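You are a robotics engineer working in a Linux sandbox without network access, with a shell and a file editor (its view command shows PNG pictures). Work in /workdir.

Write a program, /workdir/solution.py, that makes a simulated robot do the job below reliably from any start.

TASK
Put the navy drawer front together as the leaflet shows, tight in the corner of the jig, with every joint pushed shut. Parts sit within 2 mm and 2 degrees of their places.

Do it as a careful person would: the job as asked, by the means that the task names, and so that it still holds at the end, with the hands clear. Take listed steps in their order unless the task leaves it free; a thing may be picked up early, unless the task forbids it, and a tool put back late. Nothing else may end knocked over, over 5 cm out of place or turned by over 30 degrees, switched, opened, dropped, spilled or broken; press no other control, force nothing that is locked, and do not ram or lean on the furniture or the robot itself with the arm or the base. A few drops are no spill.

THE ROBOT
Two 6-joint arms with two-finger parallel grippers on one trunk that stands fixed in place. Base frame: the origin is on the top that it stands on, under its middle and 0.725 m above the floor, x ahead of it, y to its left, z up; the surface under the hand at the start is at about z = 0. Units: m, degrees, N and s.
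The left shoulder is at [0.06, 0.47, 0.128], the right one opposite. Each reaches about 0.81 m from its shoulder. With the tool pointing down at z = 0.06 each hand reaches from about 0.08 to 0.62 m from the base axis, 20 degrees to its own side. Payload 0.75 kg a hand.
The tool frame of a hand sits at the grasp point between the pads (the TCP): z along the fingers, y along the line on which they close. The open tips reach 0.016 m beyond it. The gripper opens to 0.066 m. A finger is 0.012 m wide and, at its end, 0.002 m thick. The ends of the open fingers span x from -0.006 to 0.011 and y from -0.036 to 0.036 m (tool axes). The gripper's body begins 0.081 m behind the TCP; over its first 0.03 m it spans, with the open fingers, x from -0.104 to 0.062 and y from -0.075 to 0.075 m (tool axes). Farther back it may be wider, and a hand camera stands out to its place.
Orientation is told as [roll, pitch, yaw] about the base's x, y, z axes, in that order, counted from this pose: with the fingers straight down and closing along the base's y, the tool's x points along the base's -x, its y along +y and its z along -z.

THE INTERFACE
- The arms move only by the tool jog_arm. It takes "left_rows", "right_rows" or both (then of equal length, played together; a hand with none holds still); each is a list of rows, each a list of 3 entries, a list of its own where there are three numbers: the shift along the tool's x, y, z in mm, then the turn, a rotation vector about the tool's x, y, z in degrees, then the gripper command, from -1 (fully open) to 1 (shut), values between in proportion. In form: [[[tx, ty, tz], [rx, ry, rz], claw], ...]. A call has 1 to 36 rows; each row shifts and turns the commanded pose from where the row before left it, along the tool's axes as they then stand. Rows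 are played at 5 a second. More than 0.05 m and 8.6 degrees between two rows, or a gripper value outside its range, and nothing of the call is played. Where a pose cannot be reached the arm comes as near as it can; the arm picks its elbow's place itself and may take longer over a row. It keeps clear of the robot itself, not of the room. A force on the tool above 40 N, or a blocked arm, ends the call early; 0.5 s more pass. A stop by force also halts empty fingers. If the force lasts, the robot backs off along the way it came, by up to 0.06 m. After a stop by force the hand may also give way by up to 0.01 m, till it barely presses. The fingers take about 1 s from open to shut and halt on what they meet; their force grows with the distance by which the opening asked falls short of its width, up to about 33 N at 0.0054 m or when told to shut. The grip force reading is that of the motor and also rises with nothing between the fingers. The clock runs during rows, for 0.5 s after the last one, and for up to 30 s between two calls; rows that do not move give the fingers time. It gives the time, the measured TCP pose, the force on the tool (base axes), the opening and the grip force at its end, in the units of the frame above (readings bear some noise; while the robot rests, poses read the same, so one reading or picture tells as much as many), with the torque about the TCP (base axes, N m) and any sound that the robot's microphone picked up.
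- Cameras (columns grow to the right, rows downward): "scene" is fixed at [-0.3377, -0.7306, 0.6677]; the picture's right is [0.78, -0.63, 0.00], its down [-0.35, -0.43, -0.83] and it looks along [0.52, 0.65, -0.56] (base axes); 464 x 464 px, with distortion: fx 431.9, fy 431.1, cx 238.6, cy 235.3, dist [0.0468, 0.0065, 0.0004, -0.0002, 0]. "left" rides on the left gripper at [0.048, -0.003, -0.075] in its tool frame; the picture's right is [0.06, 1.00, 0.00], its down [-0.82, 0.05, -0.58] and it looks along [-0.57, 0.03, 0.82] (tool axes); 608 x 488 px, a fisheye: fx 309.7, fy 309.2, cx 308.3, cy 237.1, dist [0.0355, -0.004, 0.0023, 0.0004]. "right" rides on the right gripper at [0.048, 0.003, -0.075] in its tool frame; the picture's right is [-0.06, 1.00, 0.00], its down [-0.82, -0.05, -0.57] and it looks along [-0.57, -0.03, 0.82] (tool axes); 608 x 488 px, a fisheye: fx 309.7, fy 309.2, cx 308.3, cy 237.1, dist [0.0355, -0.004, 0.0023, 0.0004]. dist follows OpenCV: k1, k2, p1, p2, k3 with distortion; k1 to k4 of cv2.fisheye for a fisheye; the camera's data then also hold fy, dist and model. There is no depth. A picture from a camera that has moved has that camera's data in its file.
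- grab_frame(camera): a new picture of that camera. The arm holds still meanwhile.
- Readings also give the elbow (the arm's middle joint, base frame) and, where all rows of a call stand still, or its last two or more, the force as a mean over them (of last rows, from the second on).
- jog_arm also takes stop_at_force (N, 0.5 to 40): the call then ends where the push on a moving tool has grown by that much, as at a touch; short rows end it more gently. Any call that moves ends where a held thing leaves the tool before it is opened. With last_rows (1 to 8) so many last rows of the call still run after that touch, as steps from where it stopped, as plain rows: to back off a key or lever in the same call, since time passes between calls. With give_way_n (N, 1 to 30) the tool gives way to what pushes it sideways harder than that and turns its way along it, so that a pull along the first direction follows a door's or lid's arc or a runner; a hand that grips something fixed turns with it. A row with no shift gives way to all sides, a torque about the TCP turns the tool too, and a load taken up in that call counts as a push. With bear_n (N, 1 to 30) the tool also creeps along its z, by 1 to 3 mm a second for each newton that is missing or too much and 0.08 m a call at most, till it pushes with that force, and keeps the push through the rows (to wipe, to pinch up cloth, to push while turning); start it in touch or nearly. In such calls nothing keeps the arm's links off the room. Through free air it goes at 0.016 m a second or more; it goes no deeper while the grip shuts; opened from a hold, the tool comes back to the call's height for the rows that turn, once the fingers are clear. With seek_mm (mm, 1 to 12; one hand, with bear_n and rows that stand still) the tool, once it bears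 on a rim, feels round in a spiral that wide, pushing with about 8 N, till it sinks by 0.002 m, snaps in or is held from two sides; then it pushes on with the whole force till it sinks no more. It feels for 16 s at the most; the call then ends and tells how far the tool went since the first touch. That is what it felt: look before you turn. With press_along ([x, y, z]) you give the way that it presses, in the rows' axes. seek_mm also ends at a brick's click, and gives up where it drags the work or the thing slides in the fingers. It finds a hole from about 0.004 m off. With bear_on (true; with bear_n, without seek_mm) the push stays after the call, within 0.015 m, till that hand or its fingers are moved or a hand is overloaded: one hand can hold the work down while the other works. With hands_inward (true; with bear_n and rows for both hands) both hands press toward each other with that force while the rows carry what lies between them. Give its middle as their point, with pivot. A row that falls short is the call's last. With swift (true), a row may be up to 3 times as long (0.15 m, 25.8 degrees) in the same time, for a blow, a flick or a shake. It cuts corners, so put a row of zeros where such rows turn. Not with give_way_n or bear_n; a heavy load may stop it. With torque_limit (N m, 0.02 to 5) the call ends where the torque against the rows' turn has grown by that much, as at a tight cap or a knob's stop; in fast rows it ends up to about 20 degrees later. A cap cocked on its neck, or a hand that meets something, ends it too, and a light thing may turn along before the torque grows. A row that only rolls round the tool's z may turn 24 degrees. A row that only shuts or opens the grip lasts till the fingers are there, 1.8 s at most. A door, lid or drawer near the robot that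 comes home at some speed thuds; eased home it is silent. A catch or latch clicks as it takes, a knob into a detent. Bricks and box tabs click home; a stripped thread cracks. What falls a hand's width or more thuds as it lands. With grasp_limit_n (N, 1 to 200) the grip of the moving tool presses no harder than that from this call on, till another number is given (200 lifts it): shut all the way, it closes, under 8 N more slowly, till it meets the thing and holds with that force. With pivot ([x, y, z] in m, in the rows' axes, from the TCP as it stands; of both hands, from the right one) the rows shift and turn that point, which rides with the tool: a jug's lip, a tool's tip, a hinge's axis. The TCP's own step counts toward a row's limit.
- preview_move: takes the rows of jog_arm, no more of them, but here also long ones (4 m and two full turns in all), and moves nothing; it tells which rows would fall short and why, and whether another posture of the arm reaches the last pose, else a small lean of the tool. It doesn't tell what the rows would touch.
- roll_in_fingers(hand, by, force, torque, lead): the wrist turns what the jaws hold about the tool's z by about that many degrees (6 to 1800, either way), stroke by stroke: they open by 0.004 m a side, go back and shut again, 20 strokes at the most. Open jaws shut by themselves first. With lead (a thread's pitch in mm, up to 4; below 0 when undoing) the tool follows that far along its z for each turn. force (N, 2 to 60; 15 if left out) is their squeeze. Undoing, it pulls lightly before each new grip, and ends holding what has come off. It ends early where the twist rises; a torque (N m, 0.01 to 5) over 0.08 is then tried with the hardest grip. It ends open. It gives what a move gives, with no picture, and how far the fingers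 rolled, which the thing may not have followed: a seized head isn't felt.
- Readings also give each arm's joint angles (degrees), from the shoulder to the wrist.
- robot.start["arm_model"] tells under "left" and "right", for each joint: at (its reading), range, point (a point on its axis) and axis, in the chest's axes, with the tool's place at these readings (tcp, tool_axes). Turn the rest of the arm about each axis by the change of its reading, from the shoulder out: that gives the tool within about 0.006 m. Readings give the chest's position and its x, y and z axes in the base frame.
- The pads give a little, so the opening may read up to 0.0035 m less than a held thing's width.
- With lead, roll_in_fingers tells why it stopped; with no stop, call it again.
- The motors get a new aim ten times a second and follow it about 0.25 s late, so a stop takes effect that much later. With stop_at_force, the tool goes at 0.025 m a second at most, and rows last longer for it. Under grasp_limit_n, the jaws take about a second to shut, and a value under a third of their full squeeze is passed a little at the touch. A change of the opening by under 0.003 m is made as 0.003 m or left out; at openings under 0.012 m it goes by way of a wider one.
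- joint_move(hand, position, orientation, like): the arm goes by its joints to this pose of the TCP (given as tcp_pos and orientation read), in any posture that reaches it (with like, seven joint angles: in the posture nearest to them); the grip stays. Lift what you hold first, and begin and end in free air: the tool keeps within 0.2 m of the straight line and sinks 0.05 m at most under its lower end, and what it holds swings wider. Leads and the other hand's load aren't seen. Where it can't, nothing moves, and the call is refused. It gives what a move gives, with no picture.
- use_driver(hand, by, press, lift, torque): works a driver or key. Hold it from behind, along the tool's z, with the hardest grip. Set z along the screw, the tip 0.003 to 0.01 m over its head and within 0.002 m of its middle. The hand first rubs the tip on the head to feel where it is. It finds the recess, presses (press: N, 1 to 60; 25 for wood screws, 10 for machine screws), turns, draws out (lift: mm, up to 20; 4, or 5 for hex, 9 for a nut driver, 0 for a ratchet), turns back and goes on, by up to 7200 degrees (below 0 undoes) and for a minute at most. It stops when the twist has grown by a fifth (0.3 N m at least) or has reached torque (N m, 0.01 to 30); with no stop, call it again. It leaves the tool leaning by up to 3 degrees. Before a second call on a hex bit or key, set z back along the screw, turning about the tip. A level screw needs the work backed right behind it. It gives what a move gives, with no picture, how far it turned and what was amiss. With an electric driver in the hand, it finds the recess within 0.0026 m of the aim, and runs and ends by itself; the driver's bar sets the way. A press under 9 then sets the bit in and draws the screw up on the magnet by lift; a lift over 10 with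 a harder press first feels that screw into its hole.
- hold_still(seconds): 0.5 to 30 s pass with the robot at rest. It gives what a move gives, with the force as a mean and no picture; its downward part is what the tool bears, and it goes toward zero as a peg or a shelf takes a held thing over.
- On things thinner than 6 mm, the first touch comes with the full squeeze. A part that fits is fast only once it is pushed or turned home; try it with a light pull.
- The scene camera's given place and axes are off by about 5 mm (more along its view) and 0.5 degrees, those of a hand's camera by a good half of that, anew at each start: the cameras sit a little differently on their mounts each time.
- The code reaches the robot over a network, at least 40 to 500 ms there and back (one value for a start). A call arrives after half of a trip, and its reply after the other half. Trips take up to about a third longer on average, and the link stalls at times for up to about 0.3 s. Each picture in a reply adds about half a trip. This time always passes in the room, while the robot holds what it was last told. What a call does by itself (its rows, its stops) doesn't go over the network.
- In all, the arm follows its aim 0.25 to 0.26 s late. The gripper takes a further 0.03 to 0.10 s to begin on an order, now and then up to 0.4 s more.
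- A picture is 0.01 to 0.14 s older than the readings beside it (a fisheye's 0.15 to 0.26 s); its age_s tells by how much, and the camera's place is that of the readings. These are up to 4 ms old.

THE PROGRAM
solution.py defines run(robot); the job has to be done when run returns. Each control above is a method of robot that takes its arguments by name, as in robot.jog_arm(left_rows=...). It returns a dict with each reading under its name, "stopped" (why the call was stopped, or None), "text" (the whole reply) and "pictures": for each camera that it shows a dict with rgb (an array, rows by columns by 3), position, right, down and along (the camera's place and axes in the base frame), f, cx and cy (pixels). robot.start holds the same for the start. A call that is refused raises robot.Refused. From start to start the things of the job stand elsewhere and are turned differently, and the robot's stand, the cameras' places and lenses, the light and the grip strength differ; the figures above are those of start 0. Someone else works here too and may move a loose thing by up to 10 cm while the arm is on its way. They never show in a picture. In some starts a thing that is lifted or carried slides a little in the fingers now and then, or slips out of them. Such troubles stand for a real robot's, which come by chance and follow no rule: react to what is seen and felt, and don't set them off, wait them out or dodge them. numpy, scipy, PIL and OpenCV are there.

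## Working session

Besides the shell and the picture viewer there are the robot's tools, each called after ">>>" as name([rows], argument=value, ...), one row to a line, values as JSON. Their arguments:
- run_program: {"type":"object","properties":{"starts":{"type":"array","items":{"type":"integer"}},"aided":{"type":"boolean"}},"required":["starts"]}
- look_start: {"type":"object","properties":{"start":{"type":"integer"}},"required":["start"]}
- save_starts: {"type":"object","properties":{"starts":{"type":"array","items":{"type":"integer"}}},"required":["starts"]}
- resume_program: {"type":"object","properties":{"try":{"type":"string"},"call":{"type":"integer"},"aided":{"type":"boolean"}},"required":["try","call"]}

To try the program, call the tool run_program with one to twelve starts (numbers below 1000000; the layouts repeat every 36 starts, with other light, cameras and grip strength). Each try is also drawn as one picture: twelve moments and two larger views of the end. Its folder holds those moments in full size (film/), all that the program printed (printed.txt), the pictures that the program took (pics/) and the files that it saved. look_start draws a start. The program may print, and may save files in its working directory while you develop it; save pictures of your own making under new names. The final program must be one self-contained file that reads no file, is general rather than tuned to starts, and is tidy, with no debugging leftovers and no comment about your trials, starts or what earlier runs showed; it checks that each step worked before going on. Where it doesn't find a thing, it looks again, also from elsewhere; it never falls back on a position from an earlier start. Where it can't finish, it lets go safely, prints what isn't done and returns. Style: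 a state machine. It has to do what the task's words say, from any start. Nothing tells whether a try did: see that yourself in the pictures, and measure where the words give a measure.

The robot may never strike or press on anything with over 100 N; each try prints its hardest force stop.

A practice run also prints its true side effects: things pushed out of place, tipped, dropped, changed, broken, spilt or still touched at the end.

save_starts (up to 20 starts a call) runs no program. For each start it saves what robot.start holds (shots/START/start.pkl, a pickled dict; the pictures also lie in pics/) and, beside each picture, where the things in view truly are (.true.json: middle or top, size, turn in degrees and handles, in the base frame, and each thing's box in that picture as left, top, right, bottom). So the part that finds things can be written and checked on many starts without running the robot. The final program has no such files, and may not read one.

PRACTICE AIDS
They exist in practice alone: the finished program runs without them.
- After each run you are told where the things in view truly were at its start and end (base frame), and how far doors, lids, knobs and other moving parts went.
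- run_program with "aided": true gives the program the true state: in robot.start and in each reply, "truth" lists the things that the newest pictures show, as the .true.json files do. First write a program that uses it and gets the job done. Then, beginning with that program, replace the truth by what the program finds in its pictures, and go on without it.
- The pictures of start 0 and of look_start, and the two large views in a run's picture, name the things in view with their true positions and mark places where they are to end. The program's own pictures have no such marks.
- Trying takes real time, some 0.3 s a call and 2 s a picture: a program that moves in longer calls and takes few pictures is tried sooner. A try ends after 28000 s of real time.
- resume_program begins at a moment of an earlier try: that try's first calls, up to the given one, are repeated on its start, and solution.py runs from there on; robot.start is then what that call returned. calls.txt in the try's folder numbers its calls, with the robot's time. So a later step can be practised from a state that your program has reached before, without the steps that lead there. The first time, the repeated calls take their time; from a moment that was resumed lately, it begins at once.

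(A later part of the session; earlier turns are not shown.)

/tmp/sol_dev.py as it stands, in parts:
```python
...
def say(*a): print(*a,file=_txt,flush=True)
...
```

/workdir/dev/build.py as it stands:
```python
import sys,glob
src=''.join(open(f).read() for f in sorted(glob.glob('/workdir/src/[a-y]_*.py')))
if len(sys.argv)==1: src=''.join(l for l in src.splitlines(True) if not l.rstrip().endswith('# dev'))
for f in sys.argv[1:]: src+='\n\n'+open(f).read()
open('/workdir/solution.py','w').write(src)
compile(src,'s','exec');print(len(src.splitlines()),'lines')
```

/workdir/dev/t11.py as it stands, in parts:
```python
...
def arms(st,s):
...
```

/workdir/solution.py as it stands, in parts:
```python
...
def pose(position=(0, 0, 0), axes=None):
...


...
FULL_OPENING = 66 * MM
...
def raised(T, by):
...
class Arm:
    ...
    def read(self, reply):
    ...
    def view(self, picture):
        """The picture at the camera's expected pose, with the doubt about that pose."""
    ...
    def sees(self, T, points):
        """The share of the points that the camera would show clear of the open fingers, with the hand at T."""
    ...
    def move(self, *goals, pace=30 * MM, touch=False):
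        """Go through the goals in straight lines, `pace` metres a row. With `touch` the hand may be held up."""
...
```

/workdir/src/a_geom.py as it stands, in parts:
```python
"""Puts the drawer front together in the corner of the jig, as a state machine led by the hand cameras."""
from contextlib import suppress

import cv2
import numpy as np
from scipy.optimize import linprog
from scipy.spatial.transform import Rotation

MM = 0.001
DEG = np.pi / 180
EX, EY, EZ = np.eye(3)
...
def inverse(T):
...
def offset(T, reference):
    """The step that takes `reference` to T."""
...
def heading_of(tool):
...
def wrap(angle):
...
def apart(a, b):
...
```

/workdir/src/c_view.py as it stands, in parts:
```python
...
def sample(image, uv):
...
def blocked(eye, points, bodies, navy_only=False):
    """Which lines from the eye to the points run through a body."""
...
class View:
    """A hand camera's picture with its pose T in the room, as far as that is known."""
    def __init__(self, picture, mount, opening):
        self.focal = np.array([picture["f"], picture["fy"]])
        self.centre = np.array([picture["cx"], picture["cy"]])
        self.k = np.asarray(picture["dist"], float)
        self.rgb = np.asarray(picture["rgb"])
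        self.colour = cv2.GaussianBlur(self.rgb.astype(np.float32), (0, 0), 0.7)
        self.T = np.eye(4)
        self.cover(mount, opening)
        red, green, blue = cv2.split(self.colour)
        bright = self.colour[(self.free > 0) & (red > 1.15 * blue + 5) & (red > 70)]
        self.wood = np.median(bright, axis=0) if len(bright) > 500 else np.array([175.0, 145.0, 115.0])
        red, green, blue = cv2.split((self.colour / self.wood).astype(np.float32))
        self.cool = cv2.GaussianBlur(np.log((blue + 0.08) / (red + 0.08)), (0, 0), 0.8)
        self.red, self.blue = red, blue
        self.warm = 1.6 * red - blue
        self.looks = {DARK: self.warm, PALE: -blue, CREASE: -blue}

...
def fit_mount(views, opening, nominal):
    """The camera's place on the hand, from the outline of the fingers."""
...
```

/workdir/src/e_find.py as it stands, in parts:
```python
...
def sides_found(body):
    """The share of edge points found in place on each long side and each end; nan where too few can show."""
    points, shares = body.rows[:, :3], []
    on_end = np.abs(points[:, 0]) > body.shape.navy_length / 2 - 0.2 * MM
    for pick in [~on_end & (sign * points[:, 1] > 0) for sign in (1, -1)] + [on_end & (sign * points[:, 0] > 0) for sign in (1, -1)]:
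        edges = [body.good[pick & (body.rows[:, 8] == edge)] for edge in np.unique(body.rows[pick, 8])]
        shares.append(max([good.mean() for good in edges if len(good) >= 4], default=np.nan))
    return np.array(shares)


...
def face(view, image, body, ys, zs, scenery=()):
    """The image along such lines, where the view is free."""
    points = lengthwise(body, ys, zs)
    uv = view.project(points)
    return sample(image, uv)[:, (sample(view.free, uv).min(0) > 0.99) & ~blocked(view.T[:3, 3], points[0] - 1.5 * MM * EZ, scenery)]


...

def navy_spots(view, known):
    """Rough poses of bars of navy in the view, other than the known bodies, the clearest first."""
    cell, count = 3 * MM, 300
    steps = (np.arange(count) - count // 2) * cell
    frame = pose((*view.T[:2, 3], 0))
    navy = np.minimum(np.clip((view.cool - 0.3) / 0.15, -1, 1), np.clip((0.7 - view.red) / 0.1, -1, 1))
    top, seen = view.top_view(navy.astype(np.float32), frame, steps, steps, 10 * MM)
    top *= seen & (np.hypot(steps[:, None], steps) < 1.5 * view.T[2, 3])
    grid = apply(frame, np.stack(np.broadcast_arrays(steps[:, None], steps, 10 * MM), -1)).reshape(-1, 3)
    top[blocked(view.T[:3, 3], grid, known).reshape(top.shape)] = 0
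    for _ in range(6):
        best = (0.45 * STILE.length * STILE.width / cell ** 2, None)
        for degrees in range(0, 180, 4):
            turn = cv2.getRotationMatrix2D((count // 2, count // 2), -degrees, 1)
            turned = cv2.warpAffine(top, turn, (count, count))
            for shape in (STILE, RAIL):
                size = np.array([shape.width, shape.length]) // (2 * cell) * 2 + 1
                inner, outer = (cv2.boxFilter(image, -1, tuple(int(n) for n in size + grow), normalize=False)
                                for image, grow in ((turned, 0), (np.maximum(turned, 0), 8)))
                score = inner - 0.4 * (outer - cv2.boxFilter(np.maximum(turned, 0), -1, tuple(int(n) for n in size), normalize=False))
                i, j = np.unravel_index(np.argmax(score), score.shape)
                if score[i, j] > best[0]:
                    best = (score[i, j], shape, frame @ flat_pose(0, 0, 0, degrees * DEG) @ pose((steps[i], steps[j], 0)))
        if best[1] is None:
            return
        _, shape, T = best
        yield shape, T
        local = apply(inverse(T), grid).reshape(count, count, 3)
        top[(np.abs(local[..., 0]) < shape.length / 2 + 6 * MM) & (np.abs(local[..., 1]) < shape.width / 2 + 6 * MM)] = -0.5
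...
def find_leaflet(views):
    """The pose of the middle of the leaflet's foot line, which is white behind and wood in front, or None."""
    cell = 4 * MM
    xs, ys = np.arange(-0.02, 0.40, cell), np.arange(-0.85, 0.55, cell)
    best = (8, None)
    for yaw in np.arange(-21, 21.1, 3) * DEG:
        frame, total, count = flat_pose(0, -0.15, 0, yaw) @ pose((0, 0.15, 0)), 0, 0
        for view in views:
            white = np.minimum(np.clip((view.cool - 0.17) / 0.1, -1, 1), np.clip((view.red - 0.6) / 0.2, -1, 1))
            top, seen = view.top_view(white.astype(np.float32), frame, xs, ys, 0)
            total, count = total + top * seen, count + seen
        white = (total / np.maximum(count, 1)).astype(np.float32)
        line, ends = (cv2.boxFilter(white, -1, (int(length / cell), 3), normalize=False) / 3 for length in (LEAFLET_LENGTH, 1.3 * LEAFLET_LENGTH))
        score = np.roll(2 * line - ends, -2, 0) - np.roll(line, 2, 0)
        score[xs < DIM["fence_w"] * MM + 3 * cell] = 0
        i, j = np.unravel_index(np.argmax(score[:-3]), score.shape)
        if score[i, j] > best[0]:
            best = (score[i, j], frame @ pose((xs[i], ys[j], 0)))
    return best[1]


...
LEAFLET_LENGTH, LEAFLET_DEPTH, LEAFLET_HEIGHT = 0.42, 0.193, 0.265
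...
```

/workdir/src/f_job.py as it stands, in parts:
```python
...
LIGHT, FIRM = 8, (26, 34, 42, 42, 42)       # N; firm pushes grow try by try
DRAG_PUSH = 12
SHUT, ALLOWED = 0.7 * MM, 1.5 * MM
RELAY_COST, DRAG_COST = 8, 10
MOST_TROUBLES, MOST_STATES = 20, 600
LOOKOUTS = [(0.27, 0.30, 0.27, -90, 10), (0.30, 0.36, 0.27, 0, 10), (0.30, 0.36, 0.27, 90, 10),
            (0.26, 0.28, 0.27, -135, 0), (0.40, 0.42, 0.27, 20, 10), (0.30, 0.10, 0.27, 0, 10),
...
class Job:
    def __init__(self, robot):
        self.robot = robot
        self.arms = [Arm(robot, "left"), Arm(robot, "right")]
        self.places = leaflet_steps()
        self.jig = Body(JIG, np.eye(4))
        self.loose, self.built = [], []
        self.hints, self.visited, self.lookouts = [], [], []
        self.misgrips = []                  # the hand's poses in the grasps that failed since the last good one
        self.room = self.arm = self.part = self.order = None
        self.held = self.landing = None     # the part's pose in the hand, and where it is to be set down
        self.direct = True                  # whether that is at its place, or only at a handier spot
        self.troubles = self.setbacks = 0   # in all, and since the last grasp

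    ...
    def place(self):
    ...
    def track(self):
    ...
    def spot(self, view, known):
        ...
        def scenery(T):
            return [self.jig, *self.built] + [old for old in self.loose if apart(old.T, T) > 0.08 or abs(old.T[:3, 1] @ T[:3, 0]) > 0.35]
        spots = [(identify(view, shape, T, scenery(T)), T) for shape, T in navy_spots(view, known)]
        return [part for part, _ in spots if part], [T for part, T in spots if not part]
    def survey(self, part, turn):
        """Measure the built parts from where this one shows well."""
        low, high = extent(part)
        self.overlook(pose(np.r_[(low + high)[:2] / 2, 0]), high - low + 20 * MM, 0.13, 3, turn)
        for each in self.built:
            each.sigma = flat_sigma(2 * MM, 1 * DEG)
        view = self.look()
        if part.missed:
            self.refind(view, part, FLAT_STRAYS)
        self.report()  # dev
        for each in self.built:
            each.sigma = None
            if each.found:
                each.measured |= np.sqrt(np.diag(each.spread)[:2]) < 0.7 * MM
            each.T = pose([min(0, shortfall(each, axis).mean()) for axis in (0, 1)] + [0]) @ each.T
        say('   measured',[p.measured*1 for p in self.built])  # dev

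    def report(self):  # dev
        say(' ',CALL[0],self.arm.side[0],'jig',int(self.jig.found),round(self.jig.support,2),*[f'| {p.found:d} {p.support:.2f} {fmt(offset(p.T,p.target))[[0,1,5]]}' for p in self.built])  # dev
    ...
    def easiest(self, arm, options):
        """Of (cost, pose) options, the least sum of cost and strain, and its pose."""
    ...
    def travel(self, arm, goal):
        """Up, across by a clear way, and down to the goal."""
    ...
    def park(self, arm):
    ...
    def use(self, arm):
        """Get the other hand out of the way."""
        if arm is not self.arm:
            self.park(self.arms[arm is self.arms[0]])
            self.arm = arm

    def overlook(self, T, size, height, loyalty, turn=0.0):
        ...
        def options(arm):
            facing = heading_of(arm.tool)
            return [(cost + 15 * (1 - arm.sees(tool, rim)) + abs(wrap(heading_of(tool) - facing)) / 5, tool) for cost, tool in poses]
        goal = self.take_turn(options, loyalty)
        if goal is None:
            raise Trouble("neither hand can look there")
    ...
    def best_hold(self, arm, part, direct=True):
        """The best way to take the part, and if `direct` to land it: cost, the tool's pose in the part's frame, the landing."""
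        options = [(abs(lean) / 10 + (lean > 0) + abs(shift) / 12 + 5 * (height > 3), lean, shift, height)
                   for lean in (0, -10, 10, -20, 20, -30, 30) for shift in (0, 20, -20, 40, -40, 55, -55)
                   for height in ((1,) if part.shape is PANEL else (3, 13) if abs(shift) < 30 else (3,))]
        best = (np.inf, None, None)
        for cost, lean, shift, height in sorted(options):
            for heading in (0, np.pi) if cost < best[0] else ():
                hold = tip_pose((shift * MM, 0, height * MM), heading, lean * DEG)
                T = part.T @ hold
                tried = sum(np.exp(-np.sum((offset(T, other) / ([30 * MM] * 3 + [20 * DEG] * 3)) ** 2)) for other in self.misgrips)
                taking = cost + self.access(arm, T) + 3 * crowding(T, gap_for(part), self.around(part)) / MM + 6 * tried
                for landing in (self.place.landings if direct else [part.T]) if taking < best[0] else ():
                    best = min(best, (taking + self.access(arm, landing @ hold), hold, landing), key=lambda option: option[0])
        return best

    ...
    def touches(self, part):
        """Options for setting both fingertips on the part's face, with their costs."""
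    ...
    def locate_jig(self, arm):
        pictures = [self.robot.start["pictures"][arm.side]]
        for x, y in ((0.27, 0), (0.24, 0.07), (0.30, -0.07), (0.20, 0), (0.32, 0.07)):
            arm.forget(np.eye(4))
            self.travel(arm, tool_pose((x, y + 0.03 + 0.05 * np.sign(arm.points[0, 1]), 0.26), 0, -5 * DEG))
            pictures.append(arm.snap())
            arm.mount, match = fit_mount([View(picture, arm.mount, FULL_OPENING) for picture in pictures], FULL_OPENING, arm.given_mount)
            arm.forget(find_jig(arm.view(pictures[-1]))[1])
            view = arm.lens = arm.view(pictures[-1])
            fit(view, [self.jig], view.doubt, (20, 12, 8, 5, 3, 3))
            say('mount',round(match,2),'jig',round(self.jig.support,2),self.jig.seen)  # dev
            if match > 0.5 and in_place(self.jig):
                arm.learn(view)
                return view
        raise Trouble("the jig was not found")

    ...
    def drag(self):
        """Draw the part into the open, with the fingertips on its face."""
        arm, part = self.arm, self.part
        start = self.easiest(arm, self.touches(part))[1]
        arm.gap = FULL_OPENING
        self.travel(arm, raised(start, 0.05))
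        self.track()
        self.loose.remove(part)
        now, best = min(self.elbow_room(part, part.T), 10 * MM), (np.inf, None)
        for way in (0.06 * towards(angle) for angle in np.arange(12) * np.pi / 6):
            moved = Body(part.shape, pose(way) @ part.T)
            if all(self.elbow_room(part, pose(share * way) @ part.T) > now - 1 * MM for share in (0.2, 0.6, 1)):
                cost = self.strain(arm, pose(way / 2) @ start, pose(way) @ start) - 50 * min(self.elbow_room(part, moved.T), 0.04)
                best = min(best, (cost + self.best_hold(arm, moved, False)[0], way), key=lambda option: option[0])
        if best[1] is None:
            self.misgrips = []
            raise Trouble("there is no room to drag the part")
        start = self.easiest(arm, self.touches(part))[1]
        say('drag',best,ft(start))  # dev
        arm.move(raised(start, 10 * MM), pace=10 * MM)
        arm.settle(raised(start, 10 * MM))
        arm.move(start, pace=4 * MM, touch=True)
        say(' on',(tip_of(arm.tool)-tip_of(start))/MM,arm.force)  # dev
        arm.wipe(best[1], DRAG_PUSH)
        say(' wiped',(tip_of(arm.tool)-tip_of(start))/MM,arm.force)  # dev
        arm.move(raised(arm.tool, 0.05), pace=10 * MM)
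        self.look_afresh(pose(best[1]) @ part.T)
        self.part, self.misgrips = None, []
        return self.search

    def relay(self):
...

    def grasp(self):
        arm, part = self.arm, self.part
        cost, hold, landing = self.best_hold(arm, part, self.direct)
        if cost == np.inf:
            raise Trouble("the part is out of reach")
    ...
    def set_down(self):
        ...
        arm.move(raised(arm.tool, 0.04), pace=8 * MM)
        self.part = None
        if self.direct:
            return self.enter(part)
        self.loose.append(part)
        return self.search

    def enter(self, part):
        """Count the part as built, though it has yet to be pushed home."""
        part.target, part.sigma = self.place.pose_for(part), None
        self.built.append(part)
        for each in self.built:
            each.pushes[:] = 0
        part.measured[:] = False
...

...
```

```bash
cd /workdir && python3 - <<'E'
def sub(p,*pairs):
    s=open(p).read()
    for a,b in pairs:
        assert s.count(a)>=1,(p,a)
        s=s.replace(a,b)
    open(p,'w').write(s)
sub('src/c_view.py',("red, green, blue = cv2.split","red, _, blue = cv2.split"))
sub('src/e_find.py',
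("""    for pick in [~on_end & (sign * points[:, 1] > 0) for sign in (1, -1)] + [on_end & (sign * points[:, 0] > 0) for sign in (1, -1)]:
""","""    for pick in [among & (sign * points[:, axis] > 0) for among, axis in ((~on_end, 1), (on_end, 0)) for sign in (1, -1)]:
"""),
("""    return sample(image, uv)[:, (sample(view.free, uv).min(0) > 0.99) & ~blocked(view.T[:3, 3], points[0] - 1.5 * MM * EZ, scenery)]
""","""    free = (sample(view.free, uv).min(0) > 0.99) & ~blocked(view.T[:3, 3], points[0] - 1.5 * MM * EZ, scenery)
    return sample(image, uv)[:, free]
"""),
("""                inner, outer = (cv2.boxFilter(image, -1, tuple(int(n) for n in size + grow), normalize=False)
                                for image, grow in ((turned, 0), (np.maximum(turned, 0), 8)))
                score = inner - 0.4 * (outer - cv2.boxFilter(np.maximum(turned, 0), -1, tuple(int(n) for n in size), normalize=False))
""","""                spill = box_sum(np.maximum(turned, 0), size + 8) - box_sum(np.maximum(turned, 0), size)
                score = box_sum(turned, size) - 0.4 * spill
"""),
("""        line, ends = (cv2.boxFilter(white, -1, (int(length / cell), 3), normalize=False) / 3 for length in (LEAFLET_LENGTH, 1.3 * LEAFLET_LENGTH))
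""","""        line, ends = (box_sum(white, (length / cell, 3)) / 3 for length in (LEAFLET_LENGTH, 1.3 * LEAFLET_LENGTH))
"""),
("""def navy_spots(view, known):""",'''def box_sum(image, size):
    return cv2.boxFilter(image, -1, tuple(int(n) for n in size), normalize=False)


def navy_spots(view, known):'''))
sub('src/f_job.py',
("""            return [self.jig, *self.built] + [old for old in self.loose if apart(old.T, T) > 0.08 or abs(old.T[:3, 1] @ T[:3, 0]) > 0.35]
""","""            others = [old for old in self.loose if apart(old.T, T) > 0.08 or abs(old.T[:3, 1] @ T[:3, 0]) > 0.35]
            return [self.jig, *self.built, *others]
"""),
("""            return [(cost + 15 * (1 - arm.sees(tool, rim)) + abs(wrap(heading_of(tool) - facing)) / 5, tool) for cost, tool in poses]
""","""            return [(cost + 15 * (1 - arm.sees(tool, rim)) + abs(wrap(heading_of(tool) - facing)) / 5, tool)
                    for cost, tool in poses]
"""),
("""                tried = sum(np.exp(-np.sum((offset(T, other) / ([30 * MM] * 3 + [20 * DEG] * 3)) ** 2)) for other in self.misgrips)
""","""                tried = sum(np.exp(-np.sum((offset(T, other) / SIMILAR_GRIP) ** 2)) for other in self.misgrips)
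"""),
("RELAY_COST, DRAG_COST = 8, 10\n","RELAY_COST, DRAG_COST = 8, 10\nSIMILAR_GRIP = np.array([30 * MM] * 3 + [20 * DEG] * 3)\n"),
("""            arm.mount, match = fit_mount([View(picture, arm.mount, FULL_OPENING) for picture in pictures], FULL_OPENING, arm.given_mount)
""","""            views = [View(picture, arm.mount, FULL_OPENING) for picture in pictures]
            arm.mount, match = fit_mount(views, FULL_OPENING, arm.given_mount)
"""),
("""        self.room = self.arm = self.part = self.order = None
""","""        self.arm = self.arms[0]             # the one at work; the other is parked before the work passes to it
        self.room = self.part = self.order = None
"""),
("""        start = self.easiest(arm, self.touches(part))[1]
        arm.gap = FULL_OPENING
        self.travel(arm, raised(start, 0.05))
        self.track()
        self.loose.remove(part)
""","""        touch = inverse(part.T) @ self.easiest(arm, self.touches(part))[1]
        arm.gap = FULL_OPENING
        self.travel(arm, raised(part.T @ touch, 0.05))
        self.track()
        self.loose.remove(part)
        start = part.T @ touch
"""),
("""        start = self.easiest(arm, self.touches(part))[1]
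        say('drag'""","""        say('drag'"""),
("""        self.built.append(part)
        for each""","""        self.built.append(part)
        self.part = None
        for each"""),
("""        self.part = None
        if self.direct:
            return self.enter(part)
        self.loose.append(part)
""","""        if self.direct:
            return self.enter(part)
        self.loose.append(part)
        self.part = None
"""),
("""measured for p in self.built])  # dev""","""measured for p in self.built])  # dev""") if 0 else ("""])  # dev

    def report(self):  # dev""","""])  # dev
  # dev
    def report(self):  # dev"""),
("""DRAG_PUSH = 12
SHUT, ALLOWED = 0.7 * MM, 1.5 * MM
""","""DRAG_PUSH = 12                              # N
SHUT, ALLOWED = 0.7 * MM, 1.5 * MM          # a part's way to its place: aimed at, and accepted after two pushes
"""),
("the other is parked before the work passes to it","it is parked before the other takes over"))
sub('src/a_geom.py',('''"""Puts the drawer front together in the corner of the jig, as a state machine led by the hand cameras."""
''','''"""Puts the drawer front together in the corner of the jig, as a state machine led by the hand cameras.

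    calibrate -> search -> choose -> inspect -> grasp -> carry -> set_down -> check <-> push -> search ... -> finish

`relay` and `drag` bring an awkward part to a handier spot first. A step that fails raises Trouble and leads to
`recover`, or after too many of them to `give_up`.
"""
'''))
E
python3 dev/build.py && awk 'length>130' solution.py | wc -l; sed -n '/def set_down/,/def exposed/p' solution.py; sed -n '/def drag/,/def relay/p' solution.py; sed -n '/def survey/,/def clearance/p' solution.py; sed -n '/def push/,/def look_afresh/p' solution.py; tail -18 solution.py
```

```text
1681 lines
0
    def set_down(self):
        arm, part = self.arm, self.part
        for _ in range(4):
            arm.move(raised(self.landing @ inverse(self.held), 0.023), pace=8 * MM)
            arm.settle(raised(self.landing @ inverse(self.held), 0.023), 2 * MM, 2)
            self.watch_load()
            miss = offset(part.T, raised(self.landing, 0.023))
            if np.abs(miss[:2]).max() < 2.5 * MM and np.abs(miss[3:]).max() < 2 * DEG:
                break
        for _ in range(3):
            arm.move(raised(self.landing @ inverse(self.held), -1.5 * MM), pace=6 * MM, touch=True)
            self.watch_load()
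            if part.T[2, 3] - self.landing[2, 3] < 3 * MM:
                break
        arm.grip(part.shape.width + 6 * MM)
        part.T, part.sigma = flat_pose(*part.T[:2, 3], self.landing[2, 3], yaw_of(part.T)), FLAT
        self.held = None
        arm.move(raised(arm.tool, 0.04), pace=8 * MM)
        if self.direct:
            return self.enter(part)
        self.loose.append(part)
        self.part = None
        return self.search

    def enter(self, part):
        """Count the part as built, though it has yet to be pushed home."""
        part.target, part.sigma = self.place.pose_for(part), None
        self.built.append(part)
        self.part = None
        for each in self.built:
            each.pushes[:] = 0
        part.measured[:] = False
        return self.check

    def exposed(self):
    def drag(self):
        """Draw the part into the open, with the fingertips on its face."""
        arm, part = self.arm, self.part
        touch = inverse(part.T) @ self.easiest(arm, self.touches(part))[1]
        arm.gap = FULL_OPENING
        self.travel(arm, raised(part.T @ touch, 0.05))
        self.track()
        self.loose.remove(part)
        start = part.T @ touch
        now, best = min(self.elbow_room(part, part.T), 10 * MM), (np.inf, None)
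        for way in (0.06 * towards(angle) for angle in np.arange(12) * np.pi / 6):
            moved = Body(part.shape, pose(way) @ part.T)
            if all(self.elbow_room(part, pose(share * way) @ part.T) > now - 1 * MM for share in (0.2, 0.6, 1)):
                cost = self.strain(arm, pose(way / 2) @ start, pose(way) @ start) - 50 * min(self.elbow_room(part, moved.T), 0.04)
                best = min(best, (cost + self.best_hold(arm, moved, False)[0], way), key=lambda option: option[0])
        if best[1] is None:
            self.misgrips = []
            raise Trouble("there is no room to drag the part")
        arm.move(raised(start, 10 * MM), pace=10 * MM)
        arm.settle(raised(start, 10 * MM))
        arm.move(start, pace=4 * MM, touch=True)
        arm.wipe(best[1], DRAG_PUSH)
        arm.move(raised(arm.tool, 0.05), pace=10 * MM)
        self.look_afresh(pose(best[1]) @ part.T)
        self.part, self.misgrips = None, []
        return self.search

    def relay(self):
    def survey(self, part, turn):
        """Measure the built parts from where this one shows well."""
        low, high = extent(part)
        self.overlook(pose(np.r_[(low + high)[:2] / 2, 0]), high - low + 20 * MM, 0.13, 3, turn)
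        for each in self.built:
            each.sigma = flat_sigma(2 * MM, 1 * DEG)
        view = self.look()
        if part.missed:
            self.refind(view, part, FLAT_STRAYS)
        for each in self.built:
            each.sigma = None
            if each.found:
                each.measured |= np.sqrt(np.diag(each.spread)[:2]) < 0.7 * MM
            each.T = pose([min(0, shortfall(each, axis).mean()) for axis in (0, 1)] + [0]) @ each.T

    # moving

    def clearance(self, T):
    def push(self):
        """Push a part with the fingertips toward the far fence (axis 0) or the left one (axis 1)."""
        number, axis, force = self.order
        part, way, across = self.built[number], np.eye(3)[axis], np.eye(3)[1 - axis]
        part.pushes[axis] += 1
        low, high = extent(part)
        ends, side = shortfall(part, axis), (high - low)[1 - axis]
        gap = 14 * MM if part.shape is RAIL and axis == 1 else min(side - 26 * MM, FULL_OPENING)
        point = (low + high) / 2
        point[axis], point[2] = low[axis] - 13 * MM, (DIM["board"] + 3.5) * MM
        if part.shape is RAIL and axis == 1:
            point -= part.T[:3, 1] * DIM["tongue"] * MM / 2
        elif side > 0.1 and abs(ends[1] - ends[0]) > SHUT and ends.max() < 9 * MM:
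            point += across * np.sign(ends[1] - ends[0]) * (side - gap - 30 * MM) / 2
        poses = [(abs(lean + 10) / 10, tip_pose(point, axis * np.pi / 2, lean * DEG)) for lean in (-10, -18, 0, 8)]
        start = self.take_turn(lambda arm: [(cost + force * abs(np.cross(point - apply(arm.frame, arm.points[0]), way)[2]), T)
                                            for cost, T in poses], 0.7)
        if start is None:
            raise Trouble("neither hand can push there")
        arm = self.arm
        arm.gap = FULL_OPENING
        self.travel(arm, raised(start, 0.05))
        self.look()
        for each in self.built:
            each.measured[:] = False
        arm.gap = gap
        arm.move(raised(start, 0.021), pace=8 * MM)
        arm.settle(raised(start, 0.021), 2 * MM)
        arm.move(start, pace=6 * MM)
        arm.settle(start, 2 * MM, 1)
        home = 7 * MM + ends.mean()

        def gone():
            return (tip_of(arm.tool) - tip_of(start)) @ way
        slant = way - 0.12 * EZ + 0.12 * across * (shortfall(part, 1 - axis).mean() < 3 * MM)
        try:
            arm.move(pose(way * (home + 1 * MM)) @ start, pace=4 * MM, touch=True)
            for newtons in np.linspace(LIGHT, force, round((force - LIGHT) / 6) + 1):
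                arm.press(pose(way * gone()) @ start, newtons * slant)
        except Trouble:
            pass
        part.T = pose(way * np.clip(gone() - 7 * MM, 0, max(0, ends.mean()))) @ part.T
        arm.press(arm.tool, 0 * way)
        arm.move(pose(-7 * MM * way + 2 * MM * EZ) @ arm.tool, pace=4 * MM)
        arm.move(raised(arm.tool, 0.035), pace=12 * MM)
        return self.check

    def look_afresh(self, *hints):
                self.arm.move(raised(self.arm.tool, -(self.arm.tool @ self.held)[2, 3]), pace=6 * MM, touch=True)
        with suppress(Trouble):
            self.let_go()
            self.park(self.arm)


def run(robot):
    job = Job(robot)
    state = job.calibrate
    for _ in range(MOST_STATES):
        try:
            state = state()
        except Trouble as trouble:
            job.troubles += 1
            state = job.recover if job.troubles < MOST_TROUBLES else job.give_up
        if state is None:
            return
    job.give_up()
```

```bash
cd /workdir && python3 - <<'E'
def sub(p,*pairs):
    s=open(p).read()
    for a,b in pairs:
        assert s.count(a)==1,(p,a)
        s=s.replace(a,b)
    open(p,'w').write(s)
sub('src/f_job.py',
("""        try:
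            arm.move(pose(way * (home""","""        with suppress(Trouble):             # a stop by force only ends the push; the next check tells what it did
            arm.move(pose(way * (home"""),
("""        except Trouble:
            pass
""",""),
("""            self.park(self.arms[arm is self.arms[0]])
""","""            self.park(self.arm)
"""),
("""            job.troubles += 1
""","""            print(f"Setback in {state.__name__}:", str(trouble).split(";")[0])
            job.troubles += 1
"""),
('''        """Get the other hand out of the way."""''','''        """Pass the work to this arm, with the other one out of the way."""'''),
("# the one at work; it is parked before the other takes over","# the one at work"),
("""    def relay(self):
""",'''    def relay(self):
        """Take the part to a handier spot instead of to its place."""
'''),
("""    def grasp(self):
""",'''    def grasp(self):
        """Close in on the part picture by picture, shut the fingers and feel whether it is held."""
'''),
("""    def set_down(self):
""",'''    def set_down(self):
        """Line the held part up over its landing, lower it till it rests, and let go."""
'''))
E
python3 dev/build.py && cp solution.py dev/final_candidate.py && grep -n "say(\|report\|fmt\|CALL\|# dev\|[^_]open(\|truth" solution.py; grep -n " $" solution.py | head; sed -n '/^def run/,$p' solution.py
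```

```text
1683 lines
def run(robot):
    job = Job(robot)
    state = job.calibrate
    for _ in range(MOST_STATES):
        try:
            state = state()
        except Trouble as trouble:
            print(f"Setback in {state.__name__}:", str(trouble).split(";")[0])
            job.troubles += 1
            state = job.recover if job.troubles < MOST_TROUBLES else job.give_up
        if state is None:
            return
    job.give_up()
```

>>> run_program(starts=[1001,1004,1007,1010,1013,1016,1019,1022,1025,1028,1031,1034])

```text
start 1001: the program ran to its end; ended at 673 s after 383 calls; force stops 0; side effects: none; picture: runs/020_start1001/film.png
truly, at the start (base frame, m): short stile middle [0.228, -0.382, 0.01], turned -160.0 degrees; short stile middle [0.186, 0.361, 0.01], turned -171.0 degrees; long rail middle [0.288, 0.542, 0.01], turned -172.0 degrees; long rail middle [0.085, -0.162, 0.01], turned 168.0 degrees; center panel middle [0.223, -0.269, 0.006], turned -179.0 degrees; leaflet middle [0.504, 0.205, 0.133], turned -95.0 degrees
truly, at the end (base frame, m): short stile middle [0.24, -0.035, 0.022], turned 0.0 degrees; short stile middle [0.24, 0.216, 0.022], turned -180.0 degrees; long rail middle [0.286, 0.09, 0.022], turned 90.0 degrees; long rail middle [0.195, 0.09, 0.022], turned -90.0 degrees; center panel middle [0.241, 0.091, 0.018], turned -90.0 degrees; leaflet middle [0.504, 0.205, 0.133], turned -95.0 degrees
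Setback in carry: stopped in row 7 (right hand): the held thing left the tool
Setback in carry: stopped in row 6 (right hand): the held thing left the tool
The drawer front is together in the corner of the jig.

start 1004: the program ran to its end; ended at 684 s after 364 calls; force stops 0; side effects: none; picture: runs/020_start1004/film.png
truly, at the start (base frame, m): short stile middle [0.367, -0.367, 0.01], turned 49.0 degrees; short stile middle [0.307, 0.391, 0.01], turned -137.0 degrees; long rail middle [0.513, 0.44, 0.01], turned 174.0 degrees; long rail middle [0.505, -0.199, 0.01], turned 160.0 degrees; center panel middle [0.176, -0.292, 0.006], turned -79.0 degrees; leaflet middle [0.639, 0.113, 0.133], turned -92.0 degrees
truly, at the end (base frame, m): short stile middle [0.34, -0.036, 0.022], turned 0.0 degrees; short stile middle [0.34, 0.215, 0.022], turned 180.0 degrees; long rail middle [0.385, 0.09, 0.022], turned 90.0 degrees; long rail middle [0.295, 0.09, 0.022], turned -90.0 degrees; center panel middle [0.34, 0.09, 0.018], turned -90.0 degrees
Setback in carry: stopped in row 11 (right hand): the held thing left the tool
The drawer front is together in the corner of the jig.

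start 1007: the program ran to its end; ended at 593 s after 305 calls; force stops 0; side effects: none; picture: runs/020_start1007/film.png
truly, at the start (base frame, m): short stile middle [0.344, -0.407, 0.01], turned 145.0 degrees; short stile middle [0.117, 0.152, 0.01], turned 173.0 degrees; long rail middle [0.337, 0.424, 0.01], turned 1.0 degrees; long rail middle [0.333, -0.211, 0.01], turned -5.0 degrees; center panel middle [0.355, -0.298, 0.006], turned 1.0 degrees; leaflet middle [0.602, -0.007, 0.133], turned -97.0 degrees
truly, at the end (base frame, m): short stile middle [0.34, -0.086, 0.023], turned 0.0 degrees; short stile middle [0.34, 0.166, 0.022], turned -180.0 degrees; long rail middle [0.386, 0.04, 0.022], turned 90.0 degrees; long rail middle [0.295, 0.04, 0.022], turned -90.0 degrees; center panel middle [0.341, 0.041, 0.018], turned -90.0 degrees
The drawer front is together in the corner of the jig.

start 1010: the program ran to its end; ended at 730 s after 399 calls; force stops 0; side effects: none; picture: runs/020_start1010/film.png
truly, at the start (base frame, m): short stile middle [0.299, -0.454, 0.01], turned -168.0 degrees; short stile middle [0.231, 0.261, 0.01], turned 180.0 degrees; long rail middle [0.254, 0.337, 0.01], turned 177.0 degrees; long rail middle [0.253, -0.219, 0.01], turned 3.0 degrees; center panel middle [0.31, -0.308, 0.006], turned -6.0 degrees; leaflet middle [0.652, 0.141, 0.133], turned -90.0 degrees
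truly, at the end (base frame, m): short stile middle [0.34, -0.086, 0.022], turned 0.0 degrees; short stile middle [0.34, 0.166, 0.022], turned -180.0 degrees; long rail middle [0.385, 0.04, 0.022], turned 90.0 degrees; long rail middle [0.295, 0.04, 0.022], turned -90.0 degrees; center panel middle [0.34, 0.041, 0.018], turned 90.0 degrees
Setback in check: the far rail is not where it was put
The drawer front is together in the corner of the jig.

start 1013: the program ran to its end; ended at 647 s after 373 calls; force stops 0; side effects: none; picture: runs/020_start1013/film.png
truly, at the start (base frame, m): short stile middle [0.279, -0.512, 0.01], turned 51.0 degrees; short stile middle [0.207, 0.216, 0.01], turned 18.0 degrees; long rail middle [0.23, 0.377, 0.01], turned 51.0 degrees; long rail middle [0.227, -0.259, 0.01], turned -176.0 degrees; center panel middle [0.367, -0.343, 0.006], turned -2.0 degrees; leaflet middle [0.622, -0.077, 0.133], turned -98.0 degrees
truly, at the end (base frame, m): short stile middle [0.34, -0.135, 0.022], turned 0.0 degrees; short stile middle [0.34, 0.116, 0.022], turned -180.0 degrees; long rail middle [0.385, -0.01, 0.022], turned 90.0 degrees; long rail middle [0.295, -0.01, 0.022], turned -90.0 degrees; center panel middle [0.34, -0.009, 0.018], turned 90.0 degrees
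Setback in grasp: the part is not where it was
The drawer front is together in the corner of the jig.

start 1016: the program ran to its end; ended at 749 s after 401 calls; force stops 0; side effects: none; picture: runs/020_start1016/film.png
truly, at the start (base frame, m): short stile middle [0.318, -0.508, 0.01], turned -143.0 degrees; short stile middle [0.223, 0.246, 0.01], turned 14.0 degrees; long rail middle [0.391, 0.406, 0.01], turned -8.0 degrees; long rail middle [0.377, -0.271, 0.01], turned 0.0 degrees; center panel middle [0.36, -0.352, 0.006], turned 4.0 degrees; leaflet middle [0.633, 0.061, 0.133], turned -90.0 degrees
truly, at the end (base frame, m): short stile middle [0.34, -0.135, 0.022], turned 0.0 degrees; short stile middle [0.34, 0.116, 0.022], turned 180.0 degrees; long rail middle [0.386, -0.01, 0.022], turned 90.0 degrees; long rail middle [0.295, -0.01, 0.022], turned -90.0 degrees; center panel middle [0.341, -0.01, 0.018], turned 90.0 degrees
Setback in grasp: the part is not where it was
The drawer front is together in the corner of the jig.

start 1019: the program ran to its end; ended at 709 s after 412 calls; force stops 0; side effects: none; picture: runs/020_start1019/film.png
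truly, at the start (base frame, m): short stile middle [0.317, -0.502, 0.01], turned -161.0 degrees; short stile middle [0.288, 0.229, 0.01], turned 7.0 degrees; long rail middle [0.306, 0.423, 0.01], turned -27.0 degrees; long rail middle [0.338, -0.267, 0.01], turned 2.0 degrees; center panel middle [0.296, -0.349, 0.006], turned 5.0 degrees; leaflet middle [0.592, -0.114, 0.133], turned -90.0 degrees
truly, at the end (base frame, m): short stile middle [0.34, -0.135, 0.022], turned 0.0 degrees; short stile middle [0.34, 0.116, 0.022], turned 180.0 degrees; long rail middle [0.386, -0.01, 0.022], turned 90.0 degrees; long rail middle [0.295, -0.01, 0.022], turned -90.0 degrees; center panel middle [0.34, -0.009, 0.018], turned 90.0 degrees
Setback in check: the far rail is not where it was put
Setback in set_down: stopped in row 5 (right hand): the held thing left the tool
The drawer front is together in the corner of the jig.

start 1022: the program ran to its end; ended at 661 s after 359 calls; force stops 0; side effects: none; picture: runs/020_start1022/film.png
truly, at the start (base frame, m): short stile middle [0.244, -0.511, 0.01], turned -37.0 degrees; short stile middle [0.436, 0.18, 0.01], turned 137.0 degrees; long rail middle [0.257, 0.309, 0.01], turned -173.0 degrees; long rail middle [0.324, -0.311, 0.01], turned -8.0 degrees; center panel middle [0.325, -0.401, 0.006], turned -1.0 degrees; leaflet middle [0.601, -0.123, 0.133], turned -90.0 degrees
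truly, at the end (base frame, m): short stile middle [0.29, -0.186, 0.022], turned 0.0 degrees; short stile middle [0.29, 0.066, 0.022], turned -180.0 degrees; long rail middle [0.335, -0.06, 0.022], turned 90.0 degrees; long rail middle [0.245, -0.06, 0.022], turned -90.0 degrees; center panel middle [0.29, -0.059, 0.018], turned 90.0 degrees
Setback in carry: stopped in row 8 (left hand): the held thing left the tool
Setback in grasp: the part is not where it was
Setback in carry: stopped in row 6 (right hand): the held thing left the tool
The drawer front is together in the corner of the jig.

start 1025: the program ran to its end; ended at 592 s after 348 calls; force stops 0; side effects: none; picture: runs/020_start1025/film.png
truly, at the start (base frame, m): short stile middle [0.209, -0.469, 0.01], turned -95.0 degrees; short stile middle [0.387, 0.268, 0.01], turned 155.0 degrees; long rail middle [0.454, 0.428, 0.01], turned -20.0 degrees; long rail middle [0.335, -0.264, 0.01], turned -5.0 degrees; center panel middle [0.413, -0.367, 0.006], turned -2.0 degrees; leaflet middle [0.62, -0.062, 0.133], turned -84.0 degrees
truly, at the end (base frame, m): short stile middle [0.34, -0.136, 0.022], turned 0.0 degrees; short stile middle [0.34, 0.116, 0.022], turned -180.0 degrees; long rail middle [0.386, -0.01, 0.022], turned 90.0 degrees; long rail middle [0.295, -0.01, 0.022], turned -90.0 degrees; center panel middle [0.34, -0.009, 0.018], turned 90.0 degrees
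Setback in grasp: the fingers did not get down beside the part
The drawer front is together in the corner of the jig.

start 1028: the program ran to its end; ended at 797 s after 446 calls; force stops 0; side effects: none; picture: runs/020_start1028/film.png
truly, at the start (base frame, m): short stile middle [0.35, -0.483, 0.01], turned 172.0 degrees; short stile middle [0.328, 0.247, 0.01], turned -25.0 degrees; long rail middle [0.316, 0.453, 0.01], turned -101.0 degrees; long rail middle [0.298, -0.255, 0.01], turned -9.0 degrees; center panel middle [0.355, -0.348, 0.006], turned 1.0 degrees; leaflet middle [0.586, -0.003, 0.133], turned -81.0 degrees
truly, at the end (base frame, m): short stile middle [0.34, -0.136, 0.022], turned 0.0 degrees; short stile middle [0.34, 0.116, 0.022], turned 180.0 degrees; long rail middle [0.385, -0.01, 0.022], turned 90.0 degrees; long rail middle [0.295, -0.01, 0.022], turned -90.0 degrees; center panel middle [0.34, -0.01, 0.018], turned 90.0 degrees
Setback in set_down: stopped in row 4 (left hand): the held thing left the tool
Setback in carry: stopped in row 6 (left hand): the held thing left the tool
Setback in carry: stopped in row 8 (right hand): the held thing left the tool
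Setback in carry: stopped in row 8 (right hand): the held thing left the tool
The drawer front is together in the corner of the jig.

start 1031: the program ran to its end; ended at 668 s after 392 calls; force stops 0; side effects: none; picture: runs/020_start1031/film.png
truly, at the start (base frame, m): short stile middle [0.263, -0.399, 0.01], turned -3.0 degrees; short stile middle [0.179, 0.307, 0.01], turned -150.0 degrees; long rail middle [0.347, 0.491, 0.01], turned -170.0 degrees; long rail middle [0.268, -0.178, 0.01], turned 171.0 degrees; center panel middle [0.336, -0.29, 0.006], turned 167.0 degrees; leaflet middle [0.621, 0.107, 0.133], turned -90.0 degrees
truly, at the end (base frame, m): short stile middle [0.34, -0.036, 0.022], turned 0.0 degrees; short stile middle [0.339, 0.215, 0.022], turned 180.0 degrees; long rail middle [0.386, 0.09, 0.022], turned 90.0 degrees; long rail middle [0.296, 0.09, 0.022], turned -90.0 degrees; center panel middle [0.341, 0.09, 0.018], turned 90.0 degrees
The drawer front is together in the corner of the jig.

start 1034: the program ran to its end; ended at 748 s after 370 calls; force stops 0; side effects: none; picture: runs/020_start1034/film.png
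truly, at the start (base frame, m): short stile middle [0.391, -0.348, 0.01], turned -159.0 degrees; short stile middle [0.26, 0.319, 0.01], turned -166.0 degrees; long rail middle [0.239, 0.497, 0.01], turned -61.0 degrees; long rail middle [0.291, -0.16, 0.01], turned 3.0 degrees; center panel middle [0.384, -0.246, 0.006], turned 4.0 degrees; leaflet middle [0.594, 0.101, 0.133], turned -91.0 degrees
truly, at the end (base frame, m): short stile middle [0.34, -0.035, 0.022], turned 0.0 degrees; short stile middle [0.34, 0.216, 0.022], turned 180.0 degrees; long rail middle [0.385, 0.09, 0.022], turned 90.0 degrees; long rail middle [0.295, 0.09, 0.022], turned -90.0 degrees; center panel middle [0.34, 0.091, 0.018], turned 90.0 degrees
The drawer front is together in the corner of the jig.
```

View /workdir/runs/020_start1007/film.png

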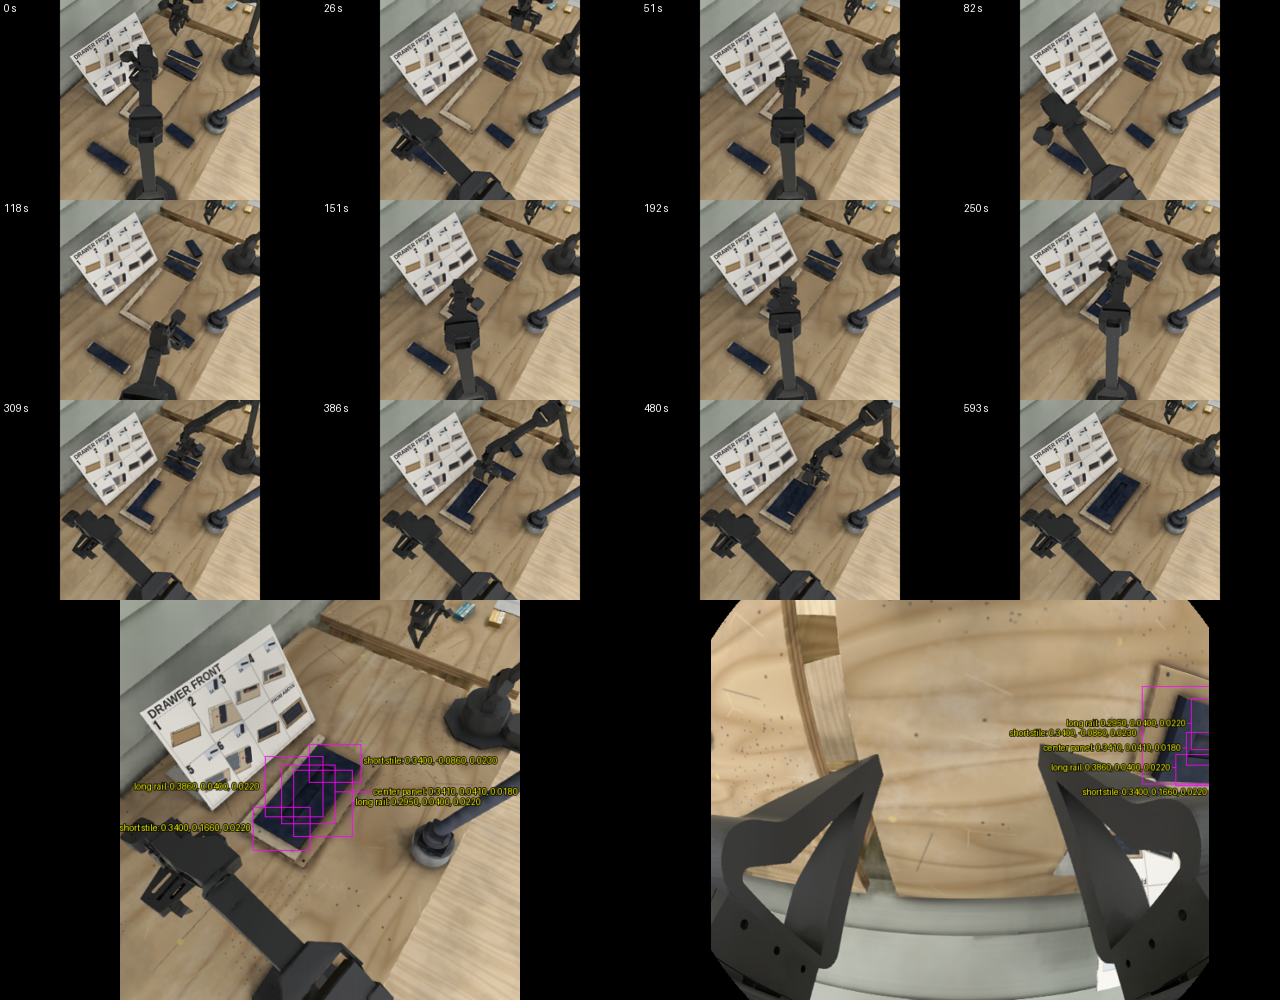

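```bash
cd /workdir; ls v | head -40; ls runs/020_start1007/pics | head -30; cat runs/020_*/printed.txt | sort | sed 's/row [0-9]* ([a-z]* hand)//' | sort | uniq -c
```

```text
a.png
b.png
c.png
m0.png
m1.png
m2.png
o1.txt
o2.txt
000_left.json
000_left.png
000_right.json
000_right.png
000_scene.json
000_scene.png
004_right.json
004_right.png
007_right.json
007_right.png
010_right.json
010_right.png
013_right.json
013_right.png
016_right.json
016_right.png
019_right.json
019_right.png
023_left.json
023_left.png
025_left.json
025_left.png
028_left.json
028_left.png
031_left.json
031_left.png
033_left.json
033_left.png
036_left.json
036_left.png
      8 Setback in carry: stopped in : the held thing left the tool
      2 Setback in check: the far rail is not where it was put
      1 Setback in grasp: the fingers did not get down beside the part
      3 Setback in grasp: the part is not where it was
      2 Setback in set_down: stopped in : the held thing left the tool
     12 The drawer front is together in the corner of the jig.
```

```bash
cd /workdir && cmp solution.py dev/final_candidate.py && cmp solution.py runs/020_start1007/solution.py && echo same && python3 - <<'E'
import glob,cv2,numpy as np
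ims=[]
for d in sorted(glob.glob('runs/020_start*')):
    im=cv2.resize(cv2.imread(sorted(glob.glob(d+'/film/*.png'))[-1]),(400,400))
    cv2.putText(im,d[-4:],(5,22),0,0.7,(0,0,255),2);ims.append(im)
cv2.imwrite('v/ends.png',np.vstack([np.hstack(ims[i:i+4]) for i in (0,4,8)]))
E
grep -c "left the tool" runs/020_*/printed.txt | grep -v ":0"
```

```text
same
runs/020_start1001/printed.txt:2
runs/020_start1004/printed.txt:1
runs/020_start1019/printed.txt:1
runs/020_start1022/printed.txt:2
runs/020_start1028/printed.txt:4
```

View /workdir/v/ends.png

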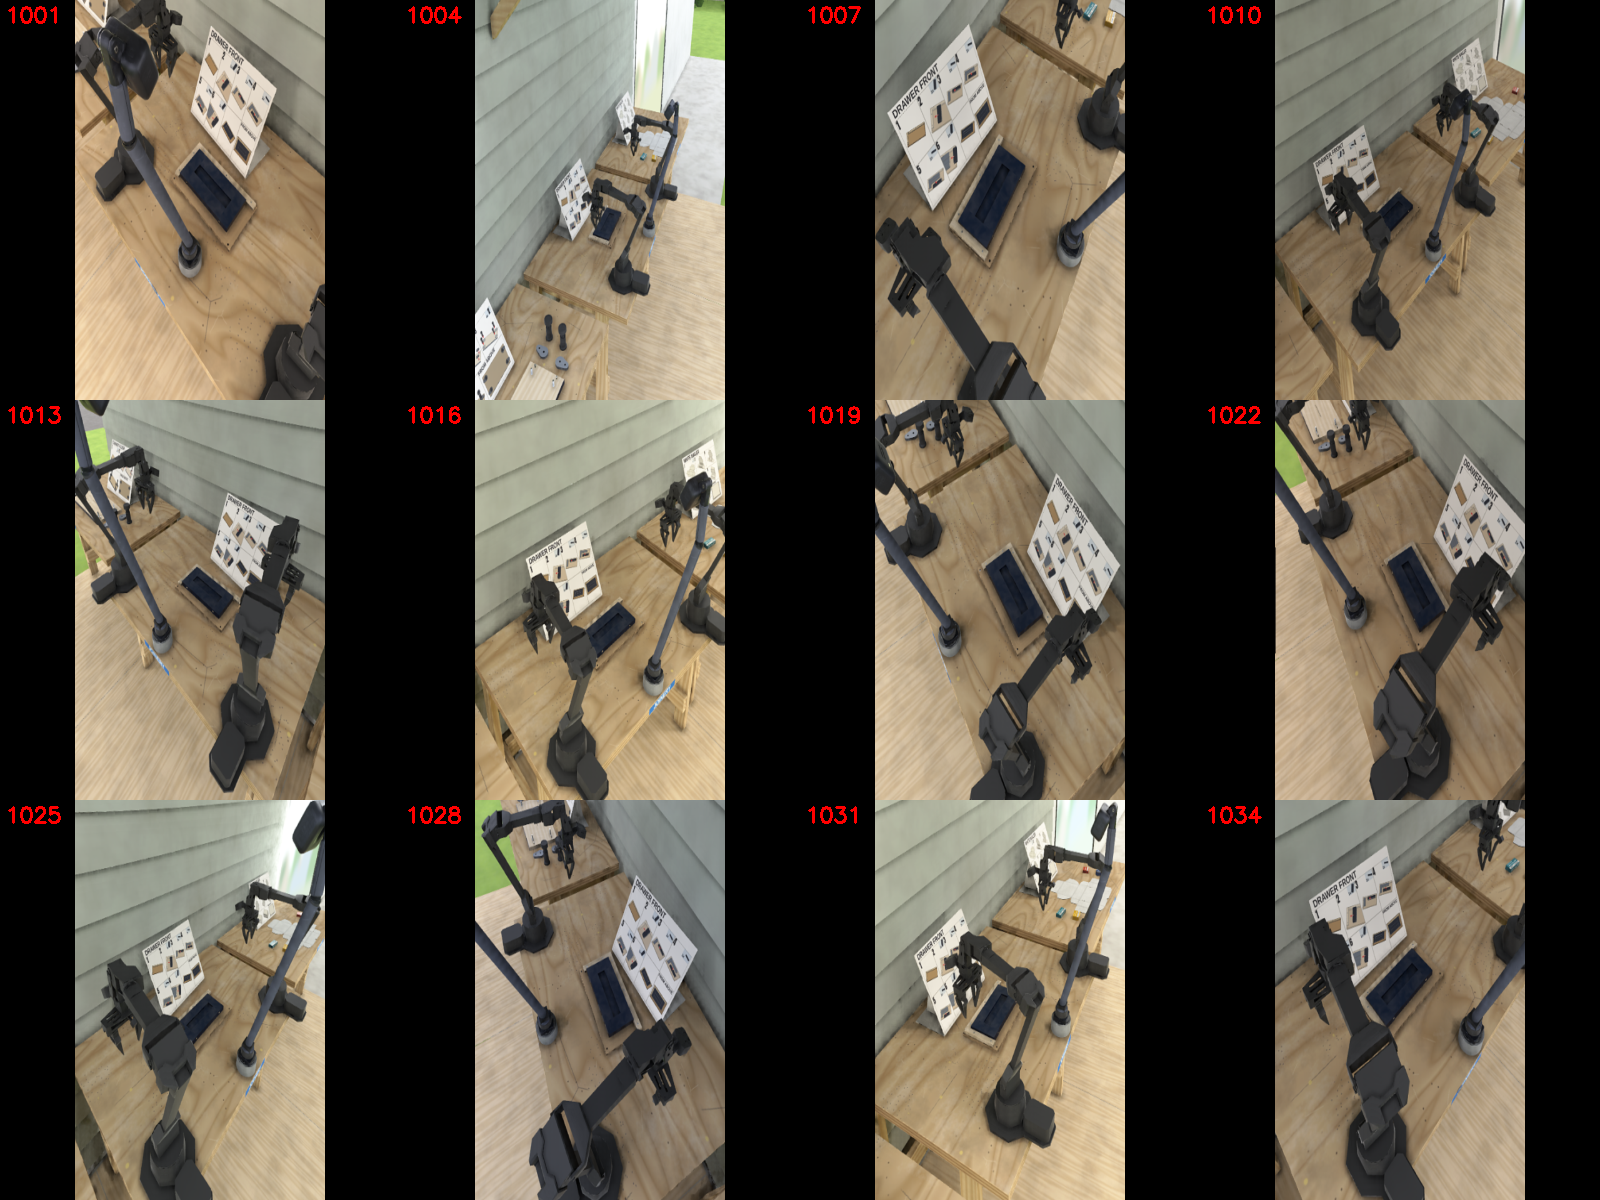

